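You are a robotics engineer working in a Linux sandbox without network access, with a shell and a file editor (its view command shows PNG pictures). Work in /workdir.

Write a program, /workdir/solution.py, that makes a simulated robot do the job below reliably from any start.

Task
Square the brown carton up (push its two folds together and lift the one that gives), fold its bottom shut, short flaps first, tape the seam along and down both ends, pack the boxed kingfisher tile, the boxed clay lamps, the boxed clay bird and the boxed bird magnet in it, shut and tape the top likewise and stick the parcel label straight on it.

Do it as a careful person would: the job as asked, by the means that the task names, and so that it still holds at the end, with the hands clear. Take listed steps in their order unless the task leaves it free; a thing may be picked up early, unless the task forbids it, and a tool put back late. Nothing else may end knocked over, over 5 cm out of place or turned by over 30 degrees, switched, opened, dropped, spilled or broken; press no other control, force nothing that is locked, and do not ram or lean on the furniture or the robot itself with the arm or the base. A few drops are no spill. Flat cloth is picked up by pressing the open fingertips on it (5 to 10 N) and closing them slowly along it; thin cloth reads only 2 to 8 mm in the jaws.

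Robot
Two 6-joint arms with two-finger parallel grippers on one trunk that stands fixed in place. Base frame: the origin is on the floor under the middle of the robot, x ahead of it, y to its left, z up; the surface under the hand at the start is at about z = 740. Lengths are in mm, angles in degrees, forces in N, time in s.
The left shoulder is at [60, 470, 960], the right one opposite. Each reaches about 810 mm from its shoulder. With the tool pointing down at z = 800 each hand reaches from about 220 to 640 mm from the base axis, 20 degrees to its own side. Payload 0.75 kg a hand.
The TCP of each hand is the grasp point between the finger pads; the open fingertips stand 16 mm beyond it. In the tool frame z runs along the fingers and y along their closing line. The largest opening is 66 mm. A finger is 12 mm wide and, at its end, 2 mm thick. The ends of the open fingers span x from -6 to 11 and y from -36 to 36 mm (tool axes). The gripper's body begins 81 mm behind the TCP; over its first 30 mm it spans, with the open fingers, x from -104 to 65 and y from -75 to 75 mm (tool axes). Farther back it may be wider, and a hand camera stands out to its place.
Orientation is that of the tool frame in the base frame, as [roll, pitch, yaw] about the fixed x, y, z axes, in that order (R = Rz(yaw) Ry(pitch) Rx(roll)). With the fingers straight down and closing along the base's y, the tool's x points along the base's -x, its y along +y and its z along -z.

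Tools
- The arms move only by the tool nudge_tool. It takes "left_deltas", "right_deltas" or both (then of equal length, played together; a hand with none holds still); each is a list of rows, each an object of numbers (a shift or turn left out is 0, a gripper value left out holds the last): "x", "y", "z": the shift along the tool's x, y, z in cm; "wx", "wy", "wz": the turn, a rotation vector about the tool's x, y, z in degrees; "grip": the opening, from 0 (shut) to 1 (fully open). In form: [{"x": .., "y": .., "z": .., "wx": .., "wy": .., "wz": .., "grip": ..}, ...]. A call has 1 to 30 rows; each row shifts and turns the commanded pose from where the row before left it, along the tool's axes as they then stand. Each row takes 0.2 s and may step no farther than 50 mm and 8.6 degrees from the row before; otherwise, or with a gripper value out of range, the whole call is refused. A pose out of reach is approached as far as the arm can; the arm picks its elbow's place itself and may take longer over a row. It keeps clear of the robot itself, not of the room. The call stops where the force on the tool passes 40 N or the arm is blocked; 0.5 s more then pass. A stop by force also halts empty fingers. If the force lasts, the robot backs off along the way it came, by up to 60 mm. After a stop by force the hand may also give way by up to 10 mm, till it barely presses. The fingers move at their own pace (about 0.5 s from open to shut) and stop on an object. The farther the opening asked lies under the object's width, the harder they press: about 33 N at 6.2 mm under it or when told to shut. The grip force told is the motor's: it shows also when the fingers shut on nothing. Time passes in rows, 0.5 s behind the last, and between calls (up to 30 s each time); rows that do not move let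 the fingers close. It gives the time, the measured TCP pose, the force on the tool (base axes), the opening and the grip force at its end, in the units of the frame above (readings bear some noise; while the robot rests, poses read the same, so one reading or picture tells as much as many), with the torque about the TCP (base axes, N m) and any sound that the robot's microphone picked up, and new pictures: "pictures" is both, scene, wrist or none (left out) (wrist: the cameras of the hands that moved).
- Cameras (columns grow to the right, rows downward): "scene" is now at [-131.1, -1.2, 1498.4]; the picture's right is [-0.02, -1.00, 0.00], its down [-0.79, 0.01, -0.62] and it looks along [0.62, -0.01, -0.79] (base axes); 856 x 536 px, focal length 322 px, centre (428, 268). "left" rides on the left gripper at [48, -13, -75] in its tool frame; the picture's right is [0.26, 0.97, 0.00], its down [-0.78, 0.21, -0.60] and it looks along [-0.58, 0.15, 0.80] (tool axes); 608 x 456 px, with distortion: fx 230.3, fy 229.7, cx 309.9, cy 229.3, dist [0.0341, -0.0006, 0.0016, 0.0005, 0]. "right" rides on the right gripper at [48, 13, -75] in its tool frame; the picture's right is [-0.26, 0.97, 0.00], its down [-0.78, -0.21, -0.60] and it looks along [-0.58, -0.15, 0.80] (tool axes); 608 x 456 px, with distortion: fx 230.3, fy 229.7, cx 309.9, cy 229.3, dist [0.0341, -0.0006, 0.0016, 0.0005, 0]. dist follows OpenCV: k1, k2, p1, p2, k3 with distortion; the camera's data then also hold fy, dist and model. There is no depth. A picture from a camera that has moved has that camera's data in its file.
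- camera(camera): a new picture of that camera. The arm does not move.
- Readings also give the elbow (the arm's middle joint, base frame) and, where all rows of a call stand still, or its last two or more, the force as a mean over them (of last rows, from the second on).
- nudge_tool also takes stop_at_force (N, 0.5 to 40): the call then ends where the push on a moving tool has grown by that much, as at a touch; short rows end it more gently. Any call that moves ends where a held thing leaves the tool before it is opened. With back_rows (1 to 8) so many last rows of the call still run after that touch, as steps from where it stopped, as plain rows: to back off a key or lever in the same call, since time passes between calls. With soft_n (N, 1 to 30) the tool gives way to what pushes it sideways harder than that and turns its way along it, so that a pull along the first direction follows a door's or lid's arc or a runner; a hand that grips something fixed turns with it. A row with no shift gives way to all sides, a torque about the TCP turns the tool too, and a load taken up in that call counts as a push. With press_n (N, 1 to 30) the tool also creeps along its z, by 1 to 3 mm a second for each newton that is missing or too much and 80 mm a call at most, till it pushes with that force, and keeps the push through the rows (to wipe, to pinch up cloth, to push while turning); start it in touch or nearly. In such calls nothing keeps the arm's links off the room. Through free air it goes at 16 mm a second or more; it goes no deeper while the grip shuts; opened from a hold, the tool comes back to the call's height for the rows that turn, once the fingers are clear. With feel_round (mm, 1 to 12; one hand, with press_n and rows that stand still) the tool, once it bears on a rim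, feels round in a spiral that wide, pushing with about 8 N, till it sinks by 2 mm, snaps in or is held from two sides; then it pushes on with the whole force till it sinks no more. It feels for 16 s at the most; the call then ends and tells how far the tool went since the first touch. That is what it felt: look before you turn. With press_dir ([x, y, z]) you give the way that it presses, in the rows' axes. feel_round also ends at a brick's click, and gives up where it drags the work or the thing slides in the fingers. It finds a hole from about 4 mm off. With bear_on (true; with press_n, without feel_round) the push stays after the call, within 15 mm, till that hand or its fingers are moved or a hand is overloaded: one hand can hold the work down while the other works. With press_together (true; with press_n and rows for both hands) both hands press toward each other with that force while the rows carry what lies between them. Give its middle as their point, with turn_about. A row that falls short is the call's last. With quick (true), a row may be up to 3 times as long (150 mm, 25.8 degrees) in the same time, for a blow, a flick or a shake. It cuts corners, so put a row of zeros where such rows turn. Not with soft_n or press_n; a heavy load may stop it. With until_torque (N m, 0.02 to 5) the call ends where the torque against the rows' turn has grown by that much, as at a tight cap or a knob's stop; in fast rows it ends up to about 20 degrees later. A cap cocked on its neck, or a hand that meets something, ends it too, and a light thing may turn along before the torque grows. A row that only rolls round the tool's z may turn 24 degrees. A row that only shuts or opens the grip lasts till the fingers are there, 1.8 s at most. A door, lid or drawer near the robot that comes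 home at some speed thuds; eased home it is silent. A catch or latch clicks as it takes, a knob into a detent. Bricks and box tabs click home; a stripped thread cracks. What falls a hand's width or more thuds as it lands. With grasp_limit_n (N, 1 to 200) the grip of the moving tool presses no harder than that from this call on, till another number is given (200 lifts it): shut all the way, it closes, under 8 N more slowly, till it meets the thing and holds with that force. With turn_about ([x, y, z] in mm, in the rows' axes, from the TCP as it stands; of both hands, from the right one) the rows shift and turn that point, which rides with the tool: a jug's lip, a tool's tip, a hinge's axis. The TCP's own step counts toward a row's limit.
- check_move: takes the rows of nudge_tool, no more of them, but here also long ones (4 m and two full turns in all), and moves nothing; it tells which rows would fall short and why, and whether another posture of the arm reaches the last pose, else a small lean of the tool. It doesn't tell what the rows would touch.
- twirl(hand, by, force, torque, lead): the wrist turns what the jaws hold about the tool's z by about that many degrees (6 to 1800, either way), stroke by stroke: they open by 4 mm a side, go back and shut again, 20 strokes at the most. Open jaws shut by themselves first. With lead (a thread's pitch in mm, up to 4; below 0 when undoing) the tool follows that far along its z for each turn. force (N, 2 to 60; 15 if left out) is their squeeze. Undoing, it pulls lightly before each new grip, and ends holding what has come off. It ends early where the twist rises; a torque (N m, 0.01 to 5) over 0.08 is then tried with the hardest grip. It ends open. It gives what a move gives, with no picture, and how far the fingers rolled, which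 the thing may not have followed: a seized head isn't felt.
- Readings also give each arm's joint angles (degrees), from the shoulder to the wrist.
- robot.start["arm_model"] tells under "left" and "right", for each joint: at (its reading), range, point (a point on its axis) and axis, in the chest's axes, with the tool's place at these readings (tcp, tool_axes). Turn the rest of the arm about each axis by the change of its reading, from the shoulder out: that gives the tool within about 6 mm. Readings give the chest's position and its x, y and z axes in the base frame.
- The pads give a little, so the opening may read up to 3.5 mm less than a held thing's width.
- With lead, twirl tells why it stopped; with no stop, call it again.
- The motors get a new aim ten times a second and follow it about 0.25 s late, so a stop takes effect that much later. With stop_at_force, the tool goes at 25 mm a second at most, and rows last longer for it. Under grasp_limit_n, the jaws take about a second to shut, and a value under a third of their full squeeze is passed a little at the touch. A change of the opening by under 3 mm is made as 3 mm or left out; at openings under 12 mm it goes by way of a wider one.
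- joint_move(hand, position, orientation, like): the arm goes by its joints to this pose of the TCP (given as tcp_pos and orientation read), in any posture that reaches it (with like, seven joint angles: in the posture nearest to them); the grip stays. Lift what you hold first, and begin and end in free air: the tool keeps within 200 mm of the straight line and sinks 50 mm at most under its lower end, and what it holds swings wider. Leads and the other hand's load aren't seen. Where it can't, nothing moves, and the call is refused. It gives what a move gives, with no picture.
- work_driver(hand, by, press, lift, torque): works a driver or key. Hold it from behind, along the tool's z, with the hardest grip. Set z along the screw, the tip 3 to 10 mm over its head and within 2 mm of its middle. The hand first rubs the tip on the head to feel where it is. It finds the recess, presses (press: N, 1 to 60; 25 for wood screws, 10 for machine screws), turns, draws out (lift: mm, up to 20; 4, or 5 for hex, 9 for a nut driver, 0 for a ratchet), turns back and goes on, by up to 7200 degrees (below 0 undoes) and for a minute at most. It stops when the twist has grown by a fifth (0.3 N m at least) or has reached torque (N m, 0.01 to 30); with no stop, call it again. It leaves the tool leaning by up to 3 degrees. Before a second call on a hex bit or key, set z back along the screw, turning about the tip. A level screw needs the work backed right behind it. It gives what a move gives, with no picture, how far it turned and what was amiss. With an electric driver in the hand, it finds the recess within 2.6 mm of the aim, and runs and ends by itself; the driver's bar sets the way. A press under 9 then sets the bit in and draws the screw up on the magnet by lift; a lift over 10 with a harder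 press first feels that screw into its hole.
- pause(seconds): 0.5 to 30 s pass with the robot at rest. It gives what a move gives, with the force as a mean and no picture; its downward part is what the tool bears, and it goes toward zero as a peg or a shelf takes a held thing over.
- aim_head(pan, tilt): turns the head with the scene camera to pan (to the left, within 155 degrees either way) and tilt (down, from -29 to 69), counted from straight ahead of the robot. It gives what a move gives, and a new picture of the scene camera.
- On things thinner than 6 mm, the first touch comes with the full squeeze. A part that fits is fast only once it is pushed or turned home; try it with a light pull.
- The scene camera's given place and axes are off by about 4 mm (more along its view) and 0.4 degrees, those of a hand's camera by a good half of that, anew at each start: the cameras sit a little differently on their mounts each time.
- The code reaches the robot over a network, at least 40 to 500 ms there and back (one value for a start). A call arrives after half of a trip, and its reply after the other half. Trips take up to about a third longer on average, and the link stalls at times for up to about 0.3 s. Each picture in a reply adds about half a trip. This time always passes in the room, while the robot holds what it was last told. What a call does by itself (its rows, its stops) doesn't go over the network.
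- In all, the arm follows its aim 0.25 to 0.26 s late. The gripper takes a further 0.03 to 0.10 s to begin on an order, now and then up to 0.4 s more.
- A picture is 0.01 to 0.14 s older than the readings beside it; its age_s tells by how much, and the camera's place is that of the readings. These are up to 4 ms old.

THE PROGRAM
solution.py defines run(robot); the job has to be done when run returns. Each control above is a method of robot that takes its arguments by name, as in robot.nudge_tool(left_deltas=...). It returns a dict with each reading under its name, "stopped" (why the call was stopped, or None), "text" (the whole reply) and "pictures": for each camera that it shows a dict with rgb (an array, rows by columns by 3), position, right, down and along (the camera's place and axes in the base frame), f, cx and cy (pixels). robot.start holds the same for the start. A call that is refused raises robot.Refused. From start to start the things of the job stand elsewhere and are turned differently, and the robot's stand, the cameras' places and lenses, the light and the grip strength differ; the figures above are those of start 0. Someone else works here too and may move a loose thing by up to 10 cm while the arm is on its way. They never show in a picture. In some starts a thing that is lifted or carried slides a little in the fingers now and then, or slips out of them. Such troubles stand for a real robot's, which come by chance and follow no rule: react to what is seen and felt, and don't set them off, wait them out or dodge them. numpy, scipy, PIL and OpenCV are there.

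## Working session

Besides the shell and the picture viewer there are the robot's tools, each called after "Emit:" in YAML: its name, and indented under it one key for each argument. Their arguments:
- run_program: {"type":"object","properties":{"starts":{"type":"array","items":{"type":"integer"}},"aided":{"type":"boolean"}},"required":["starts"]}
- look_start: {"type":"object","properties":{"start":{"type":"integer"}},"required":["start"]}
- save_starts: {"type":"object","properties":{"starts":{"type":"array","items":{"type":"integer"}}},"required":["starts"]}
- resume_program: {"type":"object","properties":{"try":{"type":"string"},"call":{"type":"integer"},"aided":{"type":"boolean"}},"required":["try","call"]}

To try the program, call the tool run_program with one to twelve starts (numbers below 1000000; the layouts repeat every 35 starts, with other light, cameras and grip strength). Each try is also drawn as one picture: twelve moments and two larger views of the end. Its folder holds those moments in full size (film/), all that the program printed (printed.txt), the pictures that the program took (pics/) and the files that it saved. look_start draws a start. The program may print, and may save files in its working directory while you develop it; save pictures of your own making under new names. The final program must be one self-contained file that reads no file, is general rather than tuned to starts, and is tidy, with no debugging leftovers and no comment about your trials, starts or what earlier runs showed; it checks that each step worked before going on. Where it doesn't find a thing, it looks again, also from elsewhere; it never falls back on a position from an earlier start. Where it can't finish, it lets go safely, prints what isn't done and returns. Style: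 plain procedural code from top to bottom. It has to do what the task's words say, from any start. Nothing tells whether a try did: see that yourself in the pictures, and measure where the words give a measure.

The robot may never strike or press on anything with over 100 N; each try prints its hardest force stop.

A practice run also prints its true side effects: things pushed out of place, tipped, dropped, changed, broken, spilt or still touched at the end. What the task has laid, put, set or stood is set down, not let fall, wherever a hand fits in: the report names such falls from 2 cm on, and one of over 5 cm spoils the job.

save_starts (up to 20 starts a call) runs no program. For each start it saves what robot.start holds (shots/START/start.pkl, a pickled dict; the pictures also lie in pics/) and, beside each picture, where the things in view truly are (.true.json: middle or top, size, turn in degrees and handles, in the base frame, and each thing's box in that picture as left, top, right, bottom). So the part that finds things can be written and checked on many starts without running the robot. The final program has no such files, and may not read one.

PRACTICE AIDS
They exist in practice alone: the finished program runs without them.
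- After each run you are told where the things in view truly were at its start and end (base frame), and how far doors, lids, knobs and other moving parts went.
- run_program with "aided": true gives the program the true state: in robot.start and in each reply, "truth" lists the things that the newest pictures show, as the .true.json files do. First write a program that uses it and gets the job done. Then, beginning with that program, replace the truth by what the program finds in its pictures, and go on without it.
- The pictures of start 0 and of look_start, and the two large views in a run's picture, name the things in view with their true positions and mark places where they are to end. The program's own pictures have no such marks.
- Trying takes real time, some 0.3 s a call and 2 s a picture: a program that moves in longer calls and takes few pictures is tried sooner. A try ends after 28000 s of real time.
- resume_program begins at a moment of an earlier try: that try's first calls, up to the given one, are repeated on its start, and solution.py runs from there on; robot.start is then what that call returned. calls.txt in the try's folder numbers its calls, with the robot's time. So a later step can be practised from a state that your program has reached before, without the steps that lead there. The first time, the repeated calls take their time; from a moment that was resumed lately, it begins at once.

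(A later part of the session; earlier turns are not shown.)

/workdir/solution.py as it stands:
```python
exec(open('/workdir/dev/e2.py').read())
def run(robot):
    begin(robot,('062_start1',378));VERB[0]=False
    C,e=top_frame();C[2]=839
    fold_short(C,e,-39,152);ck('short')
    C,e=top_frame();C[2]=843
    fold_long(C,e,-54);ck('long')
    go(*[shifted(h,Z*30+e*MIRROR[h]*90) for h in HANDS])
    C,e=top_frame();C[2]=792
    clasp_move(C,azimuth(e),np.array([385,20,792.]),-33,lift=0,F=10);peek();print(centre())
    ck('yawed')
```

```bash
cd /workdir; cat dev/h.py dev/col.py dev/e1.py dev/e2.py
```

```text
# dev harness: loads src/*.py into this namespace, logs calls, saves state for resume
import glob as _g, pickle, os, sys, time, copy
for _f in sorted(_g.glob('/workdir/src/*.py')): exec(compile(open(_f).read(),_f,'exec'))
np.set_printoptions(precision=1,suppress=True,linewidth=220)
_call=call;_play=play
VERB=[True]
def _save():
    d={k:v for k,v in NOW.__dict__.items() if k!='robot'}
    with open('states.pkl','ab') as f: pickle.dump((NOW.n,d,ARM),f)
def call(name,**k):
    r=_call(name,**k);NOW.n+=1
    for t in r.get('truth',[]) or []: NOW.T[t['name']]=t
    NOW.read.pop('truth',None)
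    if 'out of reach' in r['text']: print('%3d'%NOW.n,'SHORT',[l for l in r['text'].split('\n') if 'out of reach' in l])
    if r.get('stopped'): print('%3d'%NOW.n,'STOPPED',r['stopped'][:150])
    if name!='nudge_tool': _save()
    return r
def play(paths,**k):
    ok=_play(paths,**k);_save()
    if VERB[0]: print('%3d'%NOW.n,' | '.join('%s tip %s miss %s F %s g %.1f'%(h[0],where(h,ARM[h].push_at),miss(h,ARM[h].push_at),force(h),opening(h)) for h in paths))
    return ok
_jaws=jaws
def jaws(*a,**k):
    _jaws(*a,**k);_save();print('%3d'%NOW.n,'jaws',{h:(opening(h),NOW.read[h+'_finger_force']) for h in HANDS if h in k})
def begin(robot,resume=None):
    wake(robot);NOW.n=0;NOW.T={t['name']:t for t in robot.start.get('truth',[]) or []}
    NOW.read.pop('truth',None);NOW.read.pop('arm_model',None)
    if resume:
        f=open('/workdir/runs/%s/states.pkl'%resume[0],'rb');got=None
        try:
            while True:
                d=pickle.load(f)
                if d[0]==resume[1]: got=d
        except EOFError: pass
        NOW.__dict__.update(got[1]);ARM.update(got[2]);_save()
        for a in ARM.values(): a.__dict__.setdefault('adrift',False)
def ck(name=''):
    _save();print('== CK',NOW.n,name,'t',NOW.read['time'])
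def peek(cam='scene'):
    r=call('camera',camera=cam);T=r.get('truth',[]) or []
    sh=lambda n:n.replace('brown carton ','').replace(' bottom flap','B').replace(' top flap','T').replace('front','f').replace('back','b').replace('left','l').replace('right','r').replace(' wall','W')
    print('%3d'%NOW.n,'LOOK',cam[0],' '.join('%s=%g'%(sh(t['name']),t['now']) for t in sorted(T,key=lambda t:t['name']) if 'now' in t and abs(t['now'])>0.5),*['C %s yaw %g tilt %g'%(np.array(t['centre']).astype(int),t['yaw'],t['tilt']) for t in T if t['name']=='brown carton'])
    return r['pictures'][cam]
def known(st):
    off={1:([-.17,-.18,.33,.58,-.76,-2.51],[-.28,.16,-.02,.76,-.75,1.62]),7:([.23,-.41,.49,.01,-2.1,-2.93],[-.73,.25,-.22,1.34,-.15,-.79])}[st]
    for h,o in zip(HANDS,off): ARM[h].offset=np.array(o);rebase(h)
# offline collision helpers (needs core in namespace)
def hand_boxes(h,w):
    B=[]
    for s in(-1,1):
        for z1,z0 in((16,8),(8,-2),(-2,-14),(-14,-28),(-28,-45),(-45,-81)):
            d=16-(z0+z1)/2;hx=min(6+d*21/73,27);yi=w/2+d*.05;yo=w/2+min(2+d*23/61,25)
            B.append(([0,s*(yi+yo)/2,(z0+z1)/2],[hx,(yo-yi)/2,(z1-z0)/2]))
    B+=[([-5,0,-95.5],[30,75,14.5]),([-85,0,-122],[25,22,23]),([-45,0,-120],[20,15,15]),([52,13*MIRROR[h],-87],[13,15,13]),([0,0,-170],[35,35,62])]
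    return np.array([b[0] for b in B],float),np.array([b[1] for b in B],float)
def clear(h,pose,w,pts,skip=0):
    c,s=hand_boxes(h,w)
    if skip: k=c[:,2]<16-skip;c,s=c[k],s[k]
    q=(pts-pose[0])@pose[1];d=np.abs(q[:,None]-c)-s
    return (np.linalg.norm(np.maximum(d,0),axis=2)+np.minimum(d.max(2),0)).min()
def hand_pts(h,pose,w):
    c,s=hand_boxes(h,w);g=np.array([[a,b,d] for a in(-1,0,1) for b in(-1,-.5,0,.5,1) for d in(-1,0,1)])
    return (c[:,None]+s[:,None]*g).reshape(-1,3)@pose[1].T+pose[0]
def plate(o,a,b,step=8):
    A=np.linspace(0,1,int(np.linalg.norm(a)/step)+2);Bq=np.linspace(0,1,int(np.linalg.norm(b)/step)+2)
    return (o+A[:,None,None]*a+Bq[None,:,None]*b).reshape(-1,3)
def carton_pts(C,e,short=None,long=None,walls=True):
    # C: centre at long-hinge height; flap angles 0 = upright, 90 = shut
    m=cross(Z,e);P=[]
    for o,t,half,wd,a,dz in((e,m,107,75,short,-4),(-e,m,107,75,short,-4),(m,e,77,105,long,0),(-m,e,77,105,long,0)):
        if walls: P.append(plate(C+o*half-t*wd+Z*dz,2*wd*t,-Z*97))
        if a is not None: P.append(plate(C+o*half-t*(wd-3)+Z*dz,2*(wd-3)*t,76*(Z*cos(a)-o*sin(a))))
    return np.vstack(P)
def lean(az,tilt,roll=0):
    o=rot_z(az)@X
    return tool(-o*sin(tilt)-Z*cos(tilt),x=o*cos(tilt)-Z*sin(tilt))@rot_z(roll)
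def reach(h,pose):
    return np.linalg.norm(pose[0]-pose[1][:,2]*WRIST_TO_TCP-SHOULDER[h])
exec(open('/workdir/dev/h.py').read());exec(open('/workdir/dev/col.py').read())
def frame():
    T=NOW.T;g=lambda s:np.array(T['brown carton '+s]['pivot'])
    l,r=g('left bottom flap'),g('right bottom flap');return (l+r)/2,unit((r-l)*[1,1,0])
def gun_true(show=True):
    # gun axes (u,v,g) and roller in the tool frame, from truth
    T=NOW.T['blue tape gun'];p,R=where('right');c=np.array(T['centre']);hd=np.array(T['handles'][0])
    s=NOW.gunflip if hasattr(NOW,'gunflip') else 1
    v=R[:,1]*s;w=c-hd;u=unit(w-v*(w@v));G=np.column_stack([u,v,cross(u,v)])
    Gt=R.T@G;roller=R.T@(c+G@[141.5,-50.5,0]-p)
    if show: print('   gun phi %.1f w.v %.1f |w| %.1f roller'%(np.degrees(np.arcsin(Gt[2,0])),w@v,np.linalg.norm(w)),roller,'world',p+R@roller,'tilt',T['tilt'])
    return Gt,roller
def gun(P,d,lean_):
    t=cross(d,Z);G=turn(-t*lean_)@np.column_stack([-Z,-d,-t]);return at(P,G@NOW.Gt.T,NOW.roller)
exec(open('/workdir/dev/e1.py').read())
CORNER=np.array([-6,0,16.])
def clasp_poses(C,e,b,tau=35,out=0):
    m=cross(Z,e);l=Z*cos(b)+m*sin(b);P=[]
    for h in HANDS:
        o=e*MIRROR[h];P.append(at(C+o*(106.75+out),tool(-(l*cos(tau)+o*sin(tau)),x=o),CORNER))
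    return P
GT=np.diag([1,-1,-1.])
GRIP=np.array([-38,-17,0.])
def gun_hand(c,G):   # hand pose for gun frame at centre c (c at TCP height)
    return c+G@GRIP,G@GT.T
def gun_raised(c,yaw,s):
    G0=rot_z(yaw);piv=np.array([141.5,-58,-20.])
    G=G0@rot_y(32*min(1,s*1.6))@turn(X*58*max(0,(s-.25)/.75))
    pts=np.array([[141.5+12*cos(a),-50.5+12*sin(a),g] for a in range(-120,61,10) for g in(-20,36)])
    p=c+G0@piv-G@piv;p[2]=c[2]-20-(pts@G.T)[:,2].min()
    return gun_hand(p,G)
def gun_true(show=True):
    T=NOW.T['blue tape gun'];p,R=where('right');c=R.T@(np.array(T['centre'])-p);hd=R.T@(np.array(T['handles'][0])-p)
    w=c-hd;phi=np.degrees(np.arctan2(w[2],w[0]));tw=np.degrees(np.arcsin(-w[1]/np.linalg.norm(w))-np.arcsin(17/95))
    if show: print('   gun c',c,'hd',hd,'phi %.1f twist %.1f'%(phi,tw))
def gun_raised(c,yaw,s,slide=0,twist=10,pitch=52):
    G0=rot_z(yaw);piv=np.array([152,-50.5,-20.])
    G=rot_z(yaw-twist*s)@rot_y(pitch*s)
    return gun_hand(c+G0@(piv-X*slide*s*s)-G@piv,G)
def centre():
    T=NOW.T;g=lambda s:np.array(T['brown carton'+s]['centre']);return (g('')+g(' back wall'))/2
ROLLER=GT@(np.array([141.5,-50.5,9])-GRIP)
def gun(P,d,l):
    t=cross(d,Z);G=turn(-t*l)@np.column_stack([-Z,-d,-t]);return at(P,G@GT.T,ROLLER)
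def held(p,yaw,pitch): return np.asarray(p,float),rot_z(yaw)@rot_y(pitch)@GT.T
def gun_true(show=True):
    T=NOW.T['blue tape gun'];p,R=where('right');c=R.T@(np.array(T['centre'])-p);hd=R.T@(np.array(T['handles'][0])-p)
    w=c-hd;phi=np.degrees(np.arctan2(w[2],w[0]));tw=np.degrees(np.arcsin(-w[1]/np.linalg.norm(w))-np.arcsin(17/95))
    Gt=rot_y(-phi)@rot_z(-tw)@GT
    ro=c+Gt@[141.5,-50.5,0]
    if show: print('   gun c',c,'phi %.1f twist %.1f'%(phi,tw),'roller',ro,'world',p+R@ro,'q',joints('right').round())
    return Gt,ro
def fit():
    NOW.Gt,NOW.roller=gun_true(False);ARM['right'].push_at=NOW.roller
def gun(P,d,l):
    t=cross(d,Z);G=turn(-t*l)@np.column_stack([-Z,-d,-t]);return at(P,G@getattr(NOW,'Gt',GT).T,getattr(NOW,'roller',ROLLER))
def model(phi,u=-38,g=0):
    Gt=rot_y(-phi)@GT;return Gt,Gt@(np.array([141.5,-50.5,9])-[u,-17,g])
def backs(C,e,b=0,out=0,tau=25):
    r=[]
    for h in HANDS:
        o=e*MIRROR[h];s=MIRROR[h]
        r.append(at(C+o*(106.75+out),turn(e*b)@lean(azimuth(o),tau,90*s),np.array([0,2*s,16.])))
    return r
def heldg(p,yaw,pitch): return np.asarray(p,float),rot_z(yaw)@rot_y(pitch)@NOW.Gt.T
def view(h,target,az,tilt,dist,roll=0):
    # hand pose whose camera looks at target from azimuth az, tilt from vertical
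    s=MIRROR[h];look=unit([-.58,-.15*s,.8]);dn=unit([-.78,-.21*s,-.6]);Cm=tool(look,y=dn)
    o=rot_z(az)@X;z=-o*sin(tilt)-Z*cos(tilt);Rc=tool(z,y=-o*cos(tilt)+Z*sin(tilt))@rot_z(roll)
    return at(target-z*dist,Rc@Cm.T,np.array([48,13*s,-75.]))
def back(h,C,o,half,b=0,out=0,tau=25):
    s=MIRROR[h];return at(C+o*(half+out),turn(o*b)@lean(azimuth(o),tau,90*s),np.array([0,2*s,16.]))
def clasp_move(C,az0,goal,az1,half=106.75,lift=8,F=9):
    # right hand on the side az, left opposite
    S=(0,.33,.66,.99,1);E=lambda s:rot_z(az0+(az1-az0)*s)@X
    def route(h,b):
        m=MIRROR[h];o0,o1=E(0)*m,E(1)*m
        return [back(h,C+Z*70,o0,half,b,50),back(h,C,o0,half,b,12),back(h,C,o0,half,b)]+[back(h,C+(goal-C)*s+Z*lift*(s<1),E(s)*m,half,b) for s in S]+[back(h,goal,o1,half,b,15),back(h,goal+Z*100,o1,half,b,50)]
    R,Q={},{}
    for h in HANDS:
        ARM[h].push_at=np.array([0,2*MIRROR[h],16.])
        b,Q[h]=roomiest(h,(0,15,-15,30,-30,45,-45),lambda b:route(h,b),25);R[h]=route(h,b);print(h,b,room(h,R[h]))
    swing(Q['left'],Q['right'],grip={'left':0,'right':0});L,R=R['left'],R['right']
    go(L[1],R[1]);go(L[2],R[2],speed=40,push={'left':E(0)*F,'right':-E(0)*F})
    go(L[3:8],R[3:8],speed=60,push={'left':E(1)*F,'right':-E(1)*F})
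    go(L[8],R[8],push={'left':0*Z,'right':0*Z},speed=60);go(L[9],R[9])
def gshow(tag=''):
    peek();Gt,ro=gun_true(False);p,R=where('right');C,e=NOW.C,NOW.e;d=-e;t=cross(d,Z);r=p+R@ro-C-Z*1.75;u=R@Gt[:,0];F=force('right')
    print('    %s s %.1f h %.1f lat %.1f lean %.1f side %.1f phi %.1f tw %.1f  F d,t,z %.1f %.1f %.1f g %.1f'%(tag,r@d,r[2],r@t,np.degrees(np.arcsin(-u@d)),np.degrees(np.arcsin(u@t)),np.degrees(np.arctan2(Gt[2,0],Gt[0,0])),np.degrees(np.arcsin(Gt[1,0])),F@d,F@t,F[2],opening('right')))
def turn_over(G,e):
    P={'left':e*9,'right':-e*9};O={'left':0*Z,'right':0*Z}
    for z0,z1,hi in((858.5,818.5,885),(818.5,803,855)):
        def route(h,opt):
            b0,tau=opt;s=MIRROR[h];K=lambda z,b,out=0:back(h,np.r_[G[:2],z],e*s,106.75,s*(b0-b),out,tau)
            return [K(z0+50,-35,35),K(z0,-35,12),K(z0,-35),K(z0+18,-35),K(hi,-17),K(hi,0),K(hi,17),K(z1+42,35),K(z1,35),K(z1,35,15),K(z1+50,35,35)]
        R,Q={},{}
        for h in HANDS:
            ARM[h].push_at=np.array([0,2*MIRROR[h],16.])
            opt,Q[h]=roomiest(h,[(b,t) for t in(25,22) for b in(0,-8,8,-15,15)],lambda o:route(h,o),20);R[h]=route(h,opt);print(h,opt,room(h,R[h]))
        L,R=R['left'],R['right']
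        swing(Q['left'],Q['right'],grip={'left':0,'right':0});go(L[1],R[1]);go(L[2],R[2],speed=40,push=P)
        print(go(L[3:8],R[3:8],speed=90,spin=22));peek();go(L[8],R[8],speed=40);peek()
        go(L[9],R[9],push=O,speed=60);go(L[10],R[10]);peek();print(centre())
        ck('turned')
def top_frame():
    T=NOW.T;g=lambda s:np.array(T['brown carton'+s]['centre']);C=centre();e=rot_z(wrap(T['brown carton']['yaw']+90,180)-90)@X
    return np.r_[C[:2],844.],e
def both(R,i,j=None,**k): return go(*[R[h][i] if j is None else R[h][i:j] for h in HANDS],**k)
def lead_in(a0):
    # (out, up) of fingertip while the flap's edge is raised from its splay
    if a0>-8: return [(25,42)]
    return [(76*sin(-a0)+22,76*cos(a0)-16)]+[(76*sin(-a)+7,76*cos(a)-16) for a in np.linspace(a0,-10,3)]
def fold_short(C,e,a0,amax,r=42,hold=12):
    R={}
    for h in HANDS:
        o=e*MIRROR[h];ARM[h].push_at=TIP
        rot=lambda a:turn(e*np.interp(a,[90,150],[0,9]))@lean(azimuth(o),np.interp(a,[95,150],[25,1]),90*MIRROR[h])
        m=cross(Z,e);P=lambda x,z,a=0:at(C+o*(106.75+x)+Z*z+m*8,rot(a),TIP)
        A=lambda a:P(-r*sin(a)+4*cos(a),r*cos(a)+2*sin(a),a)
        L=lead_in(a0);R[h]=[P(L[0][0],130)]+[P(*p) for p in L];n=len(R[h])
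        R[h]+=[A(a) for a in np.linspace(0,amax,11)]+[A(a) for a in np.linspace(amax,60,6)[1:]]+[P(-10,110)]
    Q={h:room(h,R[h]) for h in HANDS};print(Q)
    swing(Q['left'][1],Q['right'][1],grip={'left':0,'right':0});both(R,1,speed=120)
    both(R,2,n+11,speed=70);peek();print(force('left'),force('right'),miss('left'),miss('right'));call('pause',seconds=hold)
    both(R,n+11,99,speed=90);peek()
def fold_long(C,e,a0,r=48,hold=8):
    R={};m=cross(Z,e)
    for h in HANDS:
        o=-m*MIRROR[h];ARM[h].push_at=TIP
        def route(opt):
            rot=lean(azimuth(e*MIRROR[h])+opt[0],opt[1],0);P=lambda x,z:at(C+o*(76.75+x)+Z*z,rot,TIP)
            A=lambda a:P(-r*sin(a)+5*cos(a),r*cos(a)+5*sin(a));L=lead_in(a0)
            return [P(L[0][0],100)]+[P(*p) for p in L]+[A(a) for a in np.linspace(0,90,7)]+[A(a) for a in(70,50,30)]+[P(0,100)]
        opt,q=roomiest(h,[(0,43),(-10*MIRROR[h],43),(10*MIRROR[h],43),(0,50),(20,45),(-20,45)],route);R[h]=route(opt);print(h,opt,room(h,R[h]));R[h+'q']=q
    swing(R['leftq'],R['rightq']);both(R,1,speed=120)
    n=len(R['left'])-4
    both(R,2,n-4,speed=60);peek();print(force('left'),force('right'));both(R,n-4,n,speed=60);peek();print(force('left'),force('right'));call('pause',seconds=hold)
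    both(R,n,99,speed=80);peek()
```

```bash
cd /workdir; for r in 027 029 033 057 058 059 060 061 062; do echo "=== $r"; cat runs/${r}_start1/solution.py; done
```

```text
=== 027
exec(open('/workdir/dev/h.py').read())
def run(robot):
    begin(robot);known(1)
    t=NOW.T['brown carton'];c=np.array(t['centre']);c[2]=TABLE;e=rot_z(t['yaw'])@X;n=cross(Z,e)
    NOW.c,NOW.e,NOW.nn=c,e,n
    CORNER=np.array([6,0,16.]);EDGE=np.array([0,-33,16.])
    RL=tool(e*sin(20)-Z*cos(20),x=e)
    RR=lambda a:tool(-e*sin(a)-Z*cos(a),x=-n)
    L=c-105*e-35*n;Rf=c+255*e-35*n
    anchor('left',posture('left',at(L-e*8+Z*150,RL,CORNER)));anchor('right',posture('right',at(Rf+e*6+Z*150,RR(18),EDGE)))
    jaws(left=0)
    ARM['left'].push_at=CORNER;ARM['right'].push_at=EDGE
    go(at(L-e*6+Z*25,RL,CORNER),at(Rf+e*6+Z*30,RR(18),EDGE))
    go(at(L-e*5+Z*4.1,RL,CORNER),at(Rf+e*5+Z*8.6,RR(18),EDGE),speed=30,push={'left':-3*Z})
    settle('right',own=EDGE,within=.7)
    ck('down')
    go(at(L+Z*4.1,RL,CORNER),at(Rf+Z*8.6,RR(18),EDGE),speed=20)
    peek('right');peek('left')
    for P in (4,12,22):
        go(aim('left'),aim('right'),push={'left':e*P-5*Z,'right':-e*P});peek()
    ck('pushed')
    H=c+105*e-35*n+3.5*Z
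    for th,P in ((4,24),(7,24),(11,20),(16,12),(25,6),(45,4),(68,3)):
        d=e*cos(th)+Z*sin(th)
        go(aim('left'),at(H+150*d,RR(18+.3*th),EDGE),speed=50,push={'left':e*P-5*Z,'right':-d*P});peek()
    ck('open')
    peek('right');peek('left')
=== 029
exec(open('/workdir/dev/h.py').read())
def run(robot):
    begin(robot,('027_start1',31))
    c,e,n=NOW.c,NOW.e,NOW.nn
    EDGE=np.array([0,-33,16.])
    RR=lambda a:tool(-e*sin(a)-Z*cos(a),x=-n)
    H=c+105*e-35*n+3.5*Z+e*4
    d=e*cos(73)+Z*sin(73)
    go(right=at(H+150*d,RR(18+.3*73),EDGE),speed=50,push={'right':-d*8});peek()
    go(left=shifted('left',-e*5),push={'left':0*Z},speed=60);peek()
    go(left=shifted('left',Z*25-e*12),speed=60);peek()
    go(left=shifted('left',Z*130-e*40))
    for th,P in ((80,8),(90,8)):
        d=e*cos(th)+Z*sin(th)
        go(right=at(H+150*d,RR(18+.3*th),EDGE),speed=50,push={'right':-d*P});peek()
    ck('ninety')
    if NOW.T['brown carton']['tilt']>5: return
    G=tool(n*cos(35)-Z*sin(35),x=-Z)
    t=NOW.T['brown carton left bottom flap'];print(t)
    pl=np.array(t['centre'])-n*12
    ARM['left'].push_at=np.zeros(3)
    swing(left=(pl-G[:,2]*70-e*70+Z*30,G));jaws(left=66)
    go(left=(pl-G[:,2]*60,G));peek('left')
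    go(left=(pl,G),speed=60);settle('left',own=np.zeros(3),within=2);peek('left')
    jaws(left=0,limit=20);peek()
    ck('leftpinch')
    go(right=shifted('right',Z*30+e*25),push={'right':0*Z},speed=60);peek()
    t=NOW.T['brown carton right bottom flap'];print(t)
    pr=np.array(t['centre'])-n*12
    ARM['right'].push_at=np.zeros(3)
    swing(right=(pr-G[:,2]*70+e*70+Z*60,G))
    go(right=(pr-G[:,2]*60,G));peek('right')
    go(right=(pr,G),speed=60);settle('right',own=np.zeros(3),within=2);peek('right')
    jaws(right=0,limit=6);peek()
    ck('both')
    print(joints('left'),joints('right'))
=== 033
exec(open('/workdir/dev/h.py').read());exec(open('/workdir/dev/col.py').read())
def frame():
    T=NOW.T;g=lambda s:np.array(T['brown carton '+s]['pivot'])
    l,r=g('left bottom flap'),g('right bottom flap');return (l+r)/2,unit((r-l)*[1,1,0])
def fold(C,outs,R,half,angles,r=48):
    P=lambda h,o,z:at(C+outs[h]*(half+o)+Z*z,R[h],TIP)
    swing(*[P(h,25,98) for h in HANDS]);print(joints('left'),joints('right'))
    go(*[P(h,25,r) for h in HANDS])
    A=lambda h,a:P(h,-r*sin(a)+5.5*cos(a),r*cos(a)+4.5*sin(a))
    for part in angles:
        go(*[[A(h,a) for a in part] for h in HANDS],speed=60);peek()
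    go(*[shifted(h,-aim(h)[1][:,2]*70) for h in HANDS],speed=80);peek()
    go(*[shifted(h,Z*70-aim(h)[1][:,2]*[60,60,0]) for h in HANDS])
def run(robot):
    begin(robot,('030_start1',53))
    c,e,n=NOW.c,NOW.e,NOW.nn
    pl,G=aim('left')
    arc=lambda a:(pl+210*(sin(a)*Z+(1-cos(a))*e),G)
    go(left=[arc(a) for a in (7,14,21,28,35,43)],speed=100);peek()
    go(left=[arc(a) for a in (35,28,21,14,7,1)],speed=100);peek()
    go(right=shifted('right',Z*30+e*25),speed=60);go(left=(pl+e*8,G));pl=pl+e*8
    pr=pl+e*213.5
    ARM['right'].push_at=np.zeros(3)
    swing(right=(pr-G[:,2]*70+e*70+Z*60,G))
    go(right=(pr-G[:,2]*60,G))
    go(right=(pr,G),speed=60)
    jaws(right=0,limit=5);peek()
    ck('both')
    M0=(pl+pr)/2
    def hands(M,yaw,flip,br):
        Rz=rot_z(yaw);ee=Rz@e;nn=Rz@n
        T=lambda b:tool(nn*cos(b)-Z*sin(b),x=-Z*cos(b)-nn*sin(b))
        return (M-ee*106.75,T(35+flip)),(M+ee*106.75,T(br))
    goal=np.array([380,0,963.5])
    steps=[(M0+Z*40,0,0,35)]+[(M0+(goal-M0)*s+Z*(40*(1-s)+45*sin(180*s)+15*s),-2*s,90*s,35+35*s) for s in np.linspace(0,1,10)[1:]]
    P=[hands(*s) for s in steps]
    go([p[0] for p in P],[p[1] for p in P],speed=120,spin=30);peek()
    go(shifted('left',-Z*16),shifted('right',-Z*16),speed=40)
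    jaws(left=30,right=30)
    go(*[shifted(h,-aim(h)[1][:,2]*70) for h in HANDS]);peek();jaws(left=0,right=0)
    ck('standing')
    C,e=frame();m=cross(Z,e)
    for h in HANDS: ARM[h].push_at=TIP
    fold(C,{'left':-e,'right':e},{'left':lean(azimuth(-e),25,-90),'right':lean(azimuth(e),25,90)},105,[(0,15,30,45,60),(75,90),(105,122)])
    peek();ck('short')
    C,e=frame();m=cross(Z,e)
    fold(C+4*Z,{'left':m,'right':-m},{'left':lean(azimuth(-e)-4,43,0),'right':lean(azimuth(e)-10,40,0)},75,[(0,15,30,45,60),(75,90),(105,120)])
    peek();ck('long')
=== 057
exec(open('/workdir/dev/e2.py').read())
def run(robot):
    begin(robot,('036_start1',131));VERB[0]=False
    peek();C,e=frame();C=C-Z*43
    go(*[shifted(h,Z*30+e*MIRROR[h]*60) for h in HANDS],grip={'left':0,'right':0})
    clasp_move(C,azimuth(e),np.array([360,0,C[2]]),-35);peek();print(centre())
    ck('yawed')
    C,e=frame();C=C+4*Z;NOW.C,NOW.e=C,e;d=-e
    NOW.Gt,NOW.roller=model(47,-38,0)
    g,R=heldg(np.array([427,-245,772.])+rot_z(-2)@GRIP,-2,0)
    RL=lean(azimuth(d),35,0);L=C+d*55
    ARM['right'].push_at=np.zeros(3);ARM['left'].push_at=TIP
    go(right=shifted('right',-Y*100+Z*30))
    q=[q for q in inverse('right',(g+Z*110-X*15,R)) if q[4]>0][0];print(q)
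    swing(at(L+Z*85,RL,TIP),q,grip={'right':42,'left':66})
    go(at(L+Z*55,RL,TIP),(g+Z*50-X*10,R))
    go(at(L+Z*25,RL,TIP),(g,R),speed=40)
    go(at(L+Z*2,RL,TIP),speed=30,push={'left':-Z*15});peek()
    settle('right',own=np.zeros(3),within=1.5)
    jaws(right=0);gun_true()
    ARM['right'].load=3.8;ARM['right'].load_at=NOW.Gt@[53,10,9.];ARM['right'].push_at=NOW.roller
    go(right=shifted('right',Z*70),speed=50)
    go(right=shifted('right',Z*70),speed=100);peek();gun_true();fit()
    ck('lifted')
    p=aim('right')[0]
    go(right=[heldg(p+Z*90,-10,40),heldg([400,-250,1060],-80,50),heldg([440,-230,1090],-148,75)],speed=150);peek();gun_true();peek('right')
    ck('turned')
    o=unit([380,240,0]);P=(np.array([440,-230,1090.]),tool(o*cos(12)+Z*sin(12),x=-Z))
    q=[q for q in inverse('right',P) if q[4]<0][0];print(q)
    anchor('right',q);peek();gun_true();peek('right')
    for F in(20,12,8):
        jaws(right=0,limit=F);call('pause',seconds=2);peek();gun_true()
    jaws(right=0);peek();gun_true();fit();peek('right');peek('left')
    ARM['right'].load_at=NOW.Gt@[53,10,9.]
    ck('hung')
=== 058
exec(open('/workdir/dev/e2.py').read())
def run(robot):
    begin(robot,('057_start1',153));VERB[0]=False
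    o=unit([430,250,0]);P=lambda a:(np.array([490,-220,1110.]),tool(o*cos(a)+Z*sin(a),x=-Z))
    up=lambda a:[q for q in inverse('right',P(a)) if abs(q[3])<90][0]
    A=np.arange(-70,15,1.);q5=np.array([up(a)[4] for a in A]);a1,a2=np.interp([-12,12],-q5,A);print(a1,a2,up(a1),up(a2),up(12))
    go(right=P(a1),speed=100);peek();gun_true()
    try: anchor('right',up(a2))
    except robot.Refused as x:
        print('refused',x);return
    peek();gun_true()
    print(go(right=P(12),spin=25));peek();gun_true()
    for F in(20,12,8):
        jaws(right=0,limit=F);call('pause',seconds=2);peek();gun_true()
    jaws(right=0);peek();gun_true();fit();peek('right');peek('left')
    ARM['right'].load_at=NOW.Gt@[53,10,9.]
    ck('hung')
=== 059
exec(open('/workdir/dev/e2.py').read())
def run(robot):
    begin(robot,('058_start1',172));VERB[0]=False
    o=unit([430,250,0]);P=lambda a:(np.array([490,-220,1110.]),tool(o*cos(a)+Z*sin(a),x=-Z))
    jaws(right=0,limit=8);go(right=P(19),spin=15);call('pause',seconds=2);jaws(right=0);peek();gun_true();fit()
    ARM['right'].load_at=NOW.Gt@[53,10,9.]
    C,e=NOW.C,NOW.e;d=-e;T=C+Z*1.75;t=cross(d,Z)
    G=lambda s,h,l:gun(T+d*s+Z*h,d,l);W=118.75;l1=-30
    go(right=[G(-W-50,30,-15),G(-W-12,-48,l1)],speed=100);settle('right',own=NOW.roller);gshow('ready')
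    call('aim_head',pan=-8,tilt=48)
    ck('ready')
    for f in (4,9,13):
        go(right=G(-W,-48,l1),push={'right':d*f},speed=30,rest=3);gshow('push%d'%f)
    ck('wall')
    go(right=G(-W,-25,l1),push={'right':d*10+Z*2},speed=25);gshow('up')
    go(right=G(-W,-2,l1),push={'right':d*10+Z*2},speed=25);gshow('up')
    go(right=G(-W-2,0,l1),push={'right':d*0},speed=25);gshow('off')
    ck('up')
    go(right=[G(-W,16,l1),G(-100,20,-20)],speed=40);gshow()
    go(right=G(-100,12,-15),speed=40,push={'right':-Z*7});gshow()
    go(right=G(-5,12,-15),speed=40,push={'right':-Z*7+d*3});gshow('mid')
    ck('mid')
    RL=lean(azimuth(t)+35,40,-90);own=np.array([0,-2,16.]);L=T+t*55
    go(right=G(-5,12,-15),push={'right':-Z*5})
    go(left=shifted('left',Z*30+d*15),push={'left':0*Z},grip={'left':0})
    ARM['left'].push_at=own
    go(left=[at(L+Z*40+t*30+d*50,RL,own),at(L+Z*12,RL,own)])
    go(left=at(L,RL,own),push={'left':-Z*14},speed=40);gshow('left')
    go(right=G(100,12,-15),speed=40,push={'right':-Z*7+d*2});gshow('edge')
    ck('edge')
    go(right=G(100,18,-15),push={'right':0*Z},speed=40)
    go(right=[G(W,16,20),G(W+8,-5,48)],speed=60);gshow('round')
    ck('round')
    go(right=G(W,-5,48),push={'right':e*9},speed=30,rest=3);gshow('wall2')
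    go(right=G(W,-28,48),push={'right':e*9-Z*2},speed=25);gshow('down')
    go(right=G(W,-50,48),push={'right':e*9-Z*2},speed=25);gshow('down')
    ck('down')
    go(right=G(W+1,-50,48),push={'right':e*0},speed=25)
    for l in(38,28,20):
        go(right=G(W+1+max(0,24.5*cos(l)-10.5*sin(l)-12),-50,l),speed=25);gshow('cut')
    go(right=[G(W+40,-40,30),G(W+50,50,10),G(0,60,0)],speed=80);gshow()
    ck('done')
    go(left=shifted('left',Z*40+t*10),push={'left':0*Z},grip={'left':66});peek()
    go(right=P(0),speed=120)
    P=view('left',T+d*106.75-Z*25,azimuth(d),60,150,0)
    if posture('left',P) is not None: swing(left=P);peek('left')
    peek()
=== 060
exec(open('/workdir/dev/e2.py').read())
def put_gun():
    o=unit([430,250,0]);P=lambda a:(np.array([490,-220,1110.]),tool(o*cos(a)+Z*sin(a),x=-Z))
    up=lambda a:[q for q in inverse('right',P(a)) if abs(q[3])<90][0]
    go(right=P(0),speed=150);jaws(right=0,limit=8)
    go(right=P(-11));anchor('right',up(-25));go(right=P(-72),spin=25);peek();gun_true();jaws(right=0);peek();gun_true();fit()
    g=np.array([427,-245,772.])+rot_z(-2)@GRIP
    go(right=[heldg([430,-230,1070],-148,65),heldg([400,-250,1060],-80,50),heldg(g+Z*220,-10,40),heldg(g+Z*120,-2,0)],speed=150);peek();gun_true();fit()
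    ARM['right'].load_at=NOW.Gt@[53,10,9.]
    go(right=heldg(g+Z*25,-2,0));ARM['right'].load=1.5
    go(right=heldg(g-Z*1,-2,0),speed=40);peek();gun_true()
    jaws(right=42);ARM['right'].load=0
    go(right=[shifted('right',Z*50-X*15),shifted('right',Z*160-X*30)]);peek();print(NOW.T['blue tape gun'])
def run(robot):
    begin(robot,('059_start1',226));VERB[0]=False
    C,e=NOW.C,NOW.e;d=-e;t=cross(d,Z)
    go(left=[shifted('left',Z*30+t*10),shifted('left',Z*70+t*60+Y*60)],push={'left':0*Z})
    put_gun();peek();ck('back')
    C,e=frame();C=C-Z*43
    go(right=shifted('right',Z*120))
    clasp_move(C,azimuth(e),np.array([370,20,C[2]]),-90);peek();print(centre())
    ck('unyawed')
    C,e=frame();T=C+Z*5.75
    jaws(left=66,right=66)
    swing(*[view(h,T+e*MIRROR[h]*106.75-Z*25,azimuth(e*MIRROR[h]),55,190,0) for h in HANDS]);peek('left');peek('right')
    go(*[shifted(h,Z*30) for h in HANDS],grip={'left':0,'right':0})
    ck('seen')
    C,e=frame();m=cross(Z,e);P={'left':e*9,'right':-e*9};O={'left':0*Z,'right':0*Z}
    for k,(z0,z1) in enumerate(((740+76+50.5-8,740+78.5),(740+78.5,740+55+8))):
        if k==0: G=np.r_[C[:2],z0]
        route=lambda sg:[backs(G+Z*70,e,-45*sg,45),backs(G,e,-45*sg,12),backs(G,e,-45*sg)]+[backs(np.r_[G[:2],z],e,b*sg) for z,b in((z0+15,-45),(885,-22),(885,0),(870,22),(z1+15,45),(z1,45))]+[backs(np.r_[G[:2],z1],e,45*sg,15),backs(np.r_[G[:2],z1+70],e,45*sg,45)]
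        for sg in(1,-1): print(sg,[room(h,[r[i] for r in route(sg)]) for i,h in enumerate(HANDS)])
        R=route(1);q=[room(h,[r[i] for r in R])[1] for i,h in enumerate(HANDS)]
        swing(*q);go(*R[1]);go(*R[2],speed=40,push=P)
        go([r[0] for r in R[3:9]],[r[1] for r in R[3:9]],speed=100);peek();print(centre())
        G=np.r_[G[:2],z1]
        go(*R[9],push=O,speed=60);go(*R[10]);peek();print(centre())
        ck('turned')
=== 061
exec(open('/workdir/dev/e2.py').read())
def splay(C,outs,half,rot,amax,hold,r=55):
    A=lambda h,a:at(C+outs[h]*(half+r*sin(a)-5*cos(a))+Z*(r*cos(a)+3*sin(a)),rot(h,a),TIP)
    up=lambda P,z:(P[0]+Z*z,P[1])
    for h in HANDS: ARM[h].push_at=TIP
    R={h:[up(A(h,-18),55),A(h,-18)]+[A(h,a) for a in np.linspace(0,amax,7)] for h in HANDS}
    Q={h:room(h,R[h]) for h in HANDS};print(Q)
    swing(Q['left'][1],Q['right'][1]);go(R['left'][1],R['right'][1],speed=100)
    go(R['left'][2:],R['right'][2:],speed=70);call('pause',seconds=hold);peek()
    go(*[up(A(h,amax),110) for h in HANDS],speed=90);peek()
def run(robot):
    begin(robot,('060_start1',258));VERB[0]=False
    peek();C,e=frame()
    turn_over(C,e)
    go(*[shifted(h,Z*110) for h in HANDS]);peek()
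    for n,t in NOW.T.items():
        if 'top flap' in n or 'inside' in n: print(n,t.get('pivot'),t.get('top'))
    C,e=top_frame();m=cross(Z,e)
    splay(C-Z*4,{'left':-e,'right':e},105,lambda h,a:lean(azimuth(e*MIRROR[h]),np.interp(a,[0,80],[5,15]),90*MIRROR[h]),80,1)
    ck('short')
    C,e=top_frame();m=cross(Z,e)
    splay(C,{'left':m,'right':-m},75,lambda h,a:lean(azimuth(e*MIRROR[h]),np.interp(a,[0,100],[28,15]),0),105,2)
    ck('splayed')
=== 062
exec(open('/workdir/dev/e2.py').read())
def run(robot):
    begin(robot,('061_start1',293));VERB[0]=False
    go(shifted('left',Z*70+Y*10-X*25),shifted('right',Z*70+X*25),speed=80)
    go(shifted('left',Z*50+Y*150-X*50),shifted('right',Z*50-Y*200));peek()
    C,e=top_frame();m=cross(Z,e);ck('free')
    ARM['left'].push_at=np.zeros(3)
    for name,a,b,tilt in(('clay lamps',62,0,13),('kingfisher tile',-60,0,-13),('clay bird',0,-36,0),('bird magnet',0,36,0)):
        peek();t=NOW.T['boxed '+name];c=np.array(t['centre']);L,W,H=t['size'];C,e=top_frame();m=cross(Z,e)
        depth=min(H-9,20);tip=c+Z*(H/2-depth);own=np.array([0,0,16+H-depth])
        pick=lambda s:[at(tip+Z*z,tool(-Z,x=s*rot_z(t['yaw'])@X),TIP) for z in(150,50,0)]
        s,q=roomiest('left',(1,-1),pick,60);P=pick(s)
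        swing(left=q,grip={'left':min(66,W+20)});go(left=P[1]);settle('left');go(left=P[2],speed=60);settle('left');jaws(left=0,limit=12)
        go(left=P[0]);peek('left')
        floor=747 if a else 743.5
        p=np.r_[C[:2],floor+2+W/2*sin(abs(tilt))]+e*a+m*b;ax=-Z*cos(tilt)+e*sin(tilt)
        put=lambda s:[at(p-ax*z,tool(ax,x=s*m),own) for z in(175,60,0)]
        s,q=roomiest('left',(-np.sign(b),) if b else (-1,1),put);P=put(s);print(name,s,q)
        swing(left=q);go(left=P[1],speed=100);settle('left');go(left=P[2],speed=40);print(force('left'),miss('left'));peek()
        jaws(left=W+7);go(left=[P[1],P[0]],speed=100);peek();t=NOW.T['boxed '+name];r=np.array(t['centre'])-C;print(name,r@e,r@m,t['centre'][2],t['yaw'],t['tilt'])
        ck(name)
    go(left=shifted('left',Y*150));peek()
```

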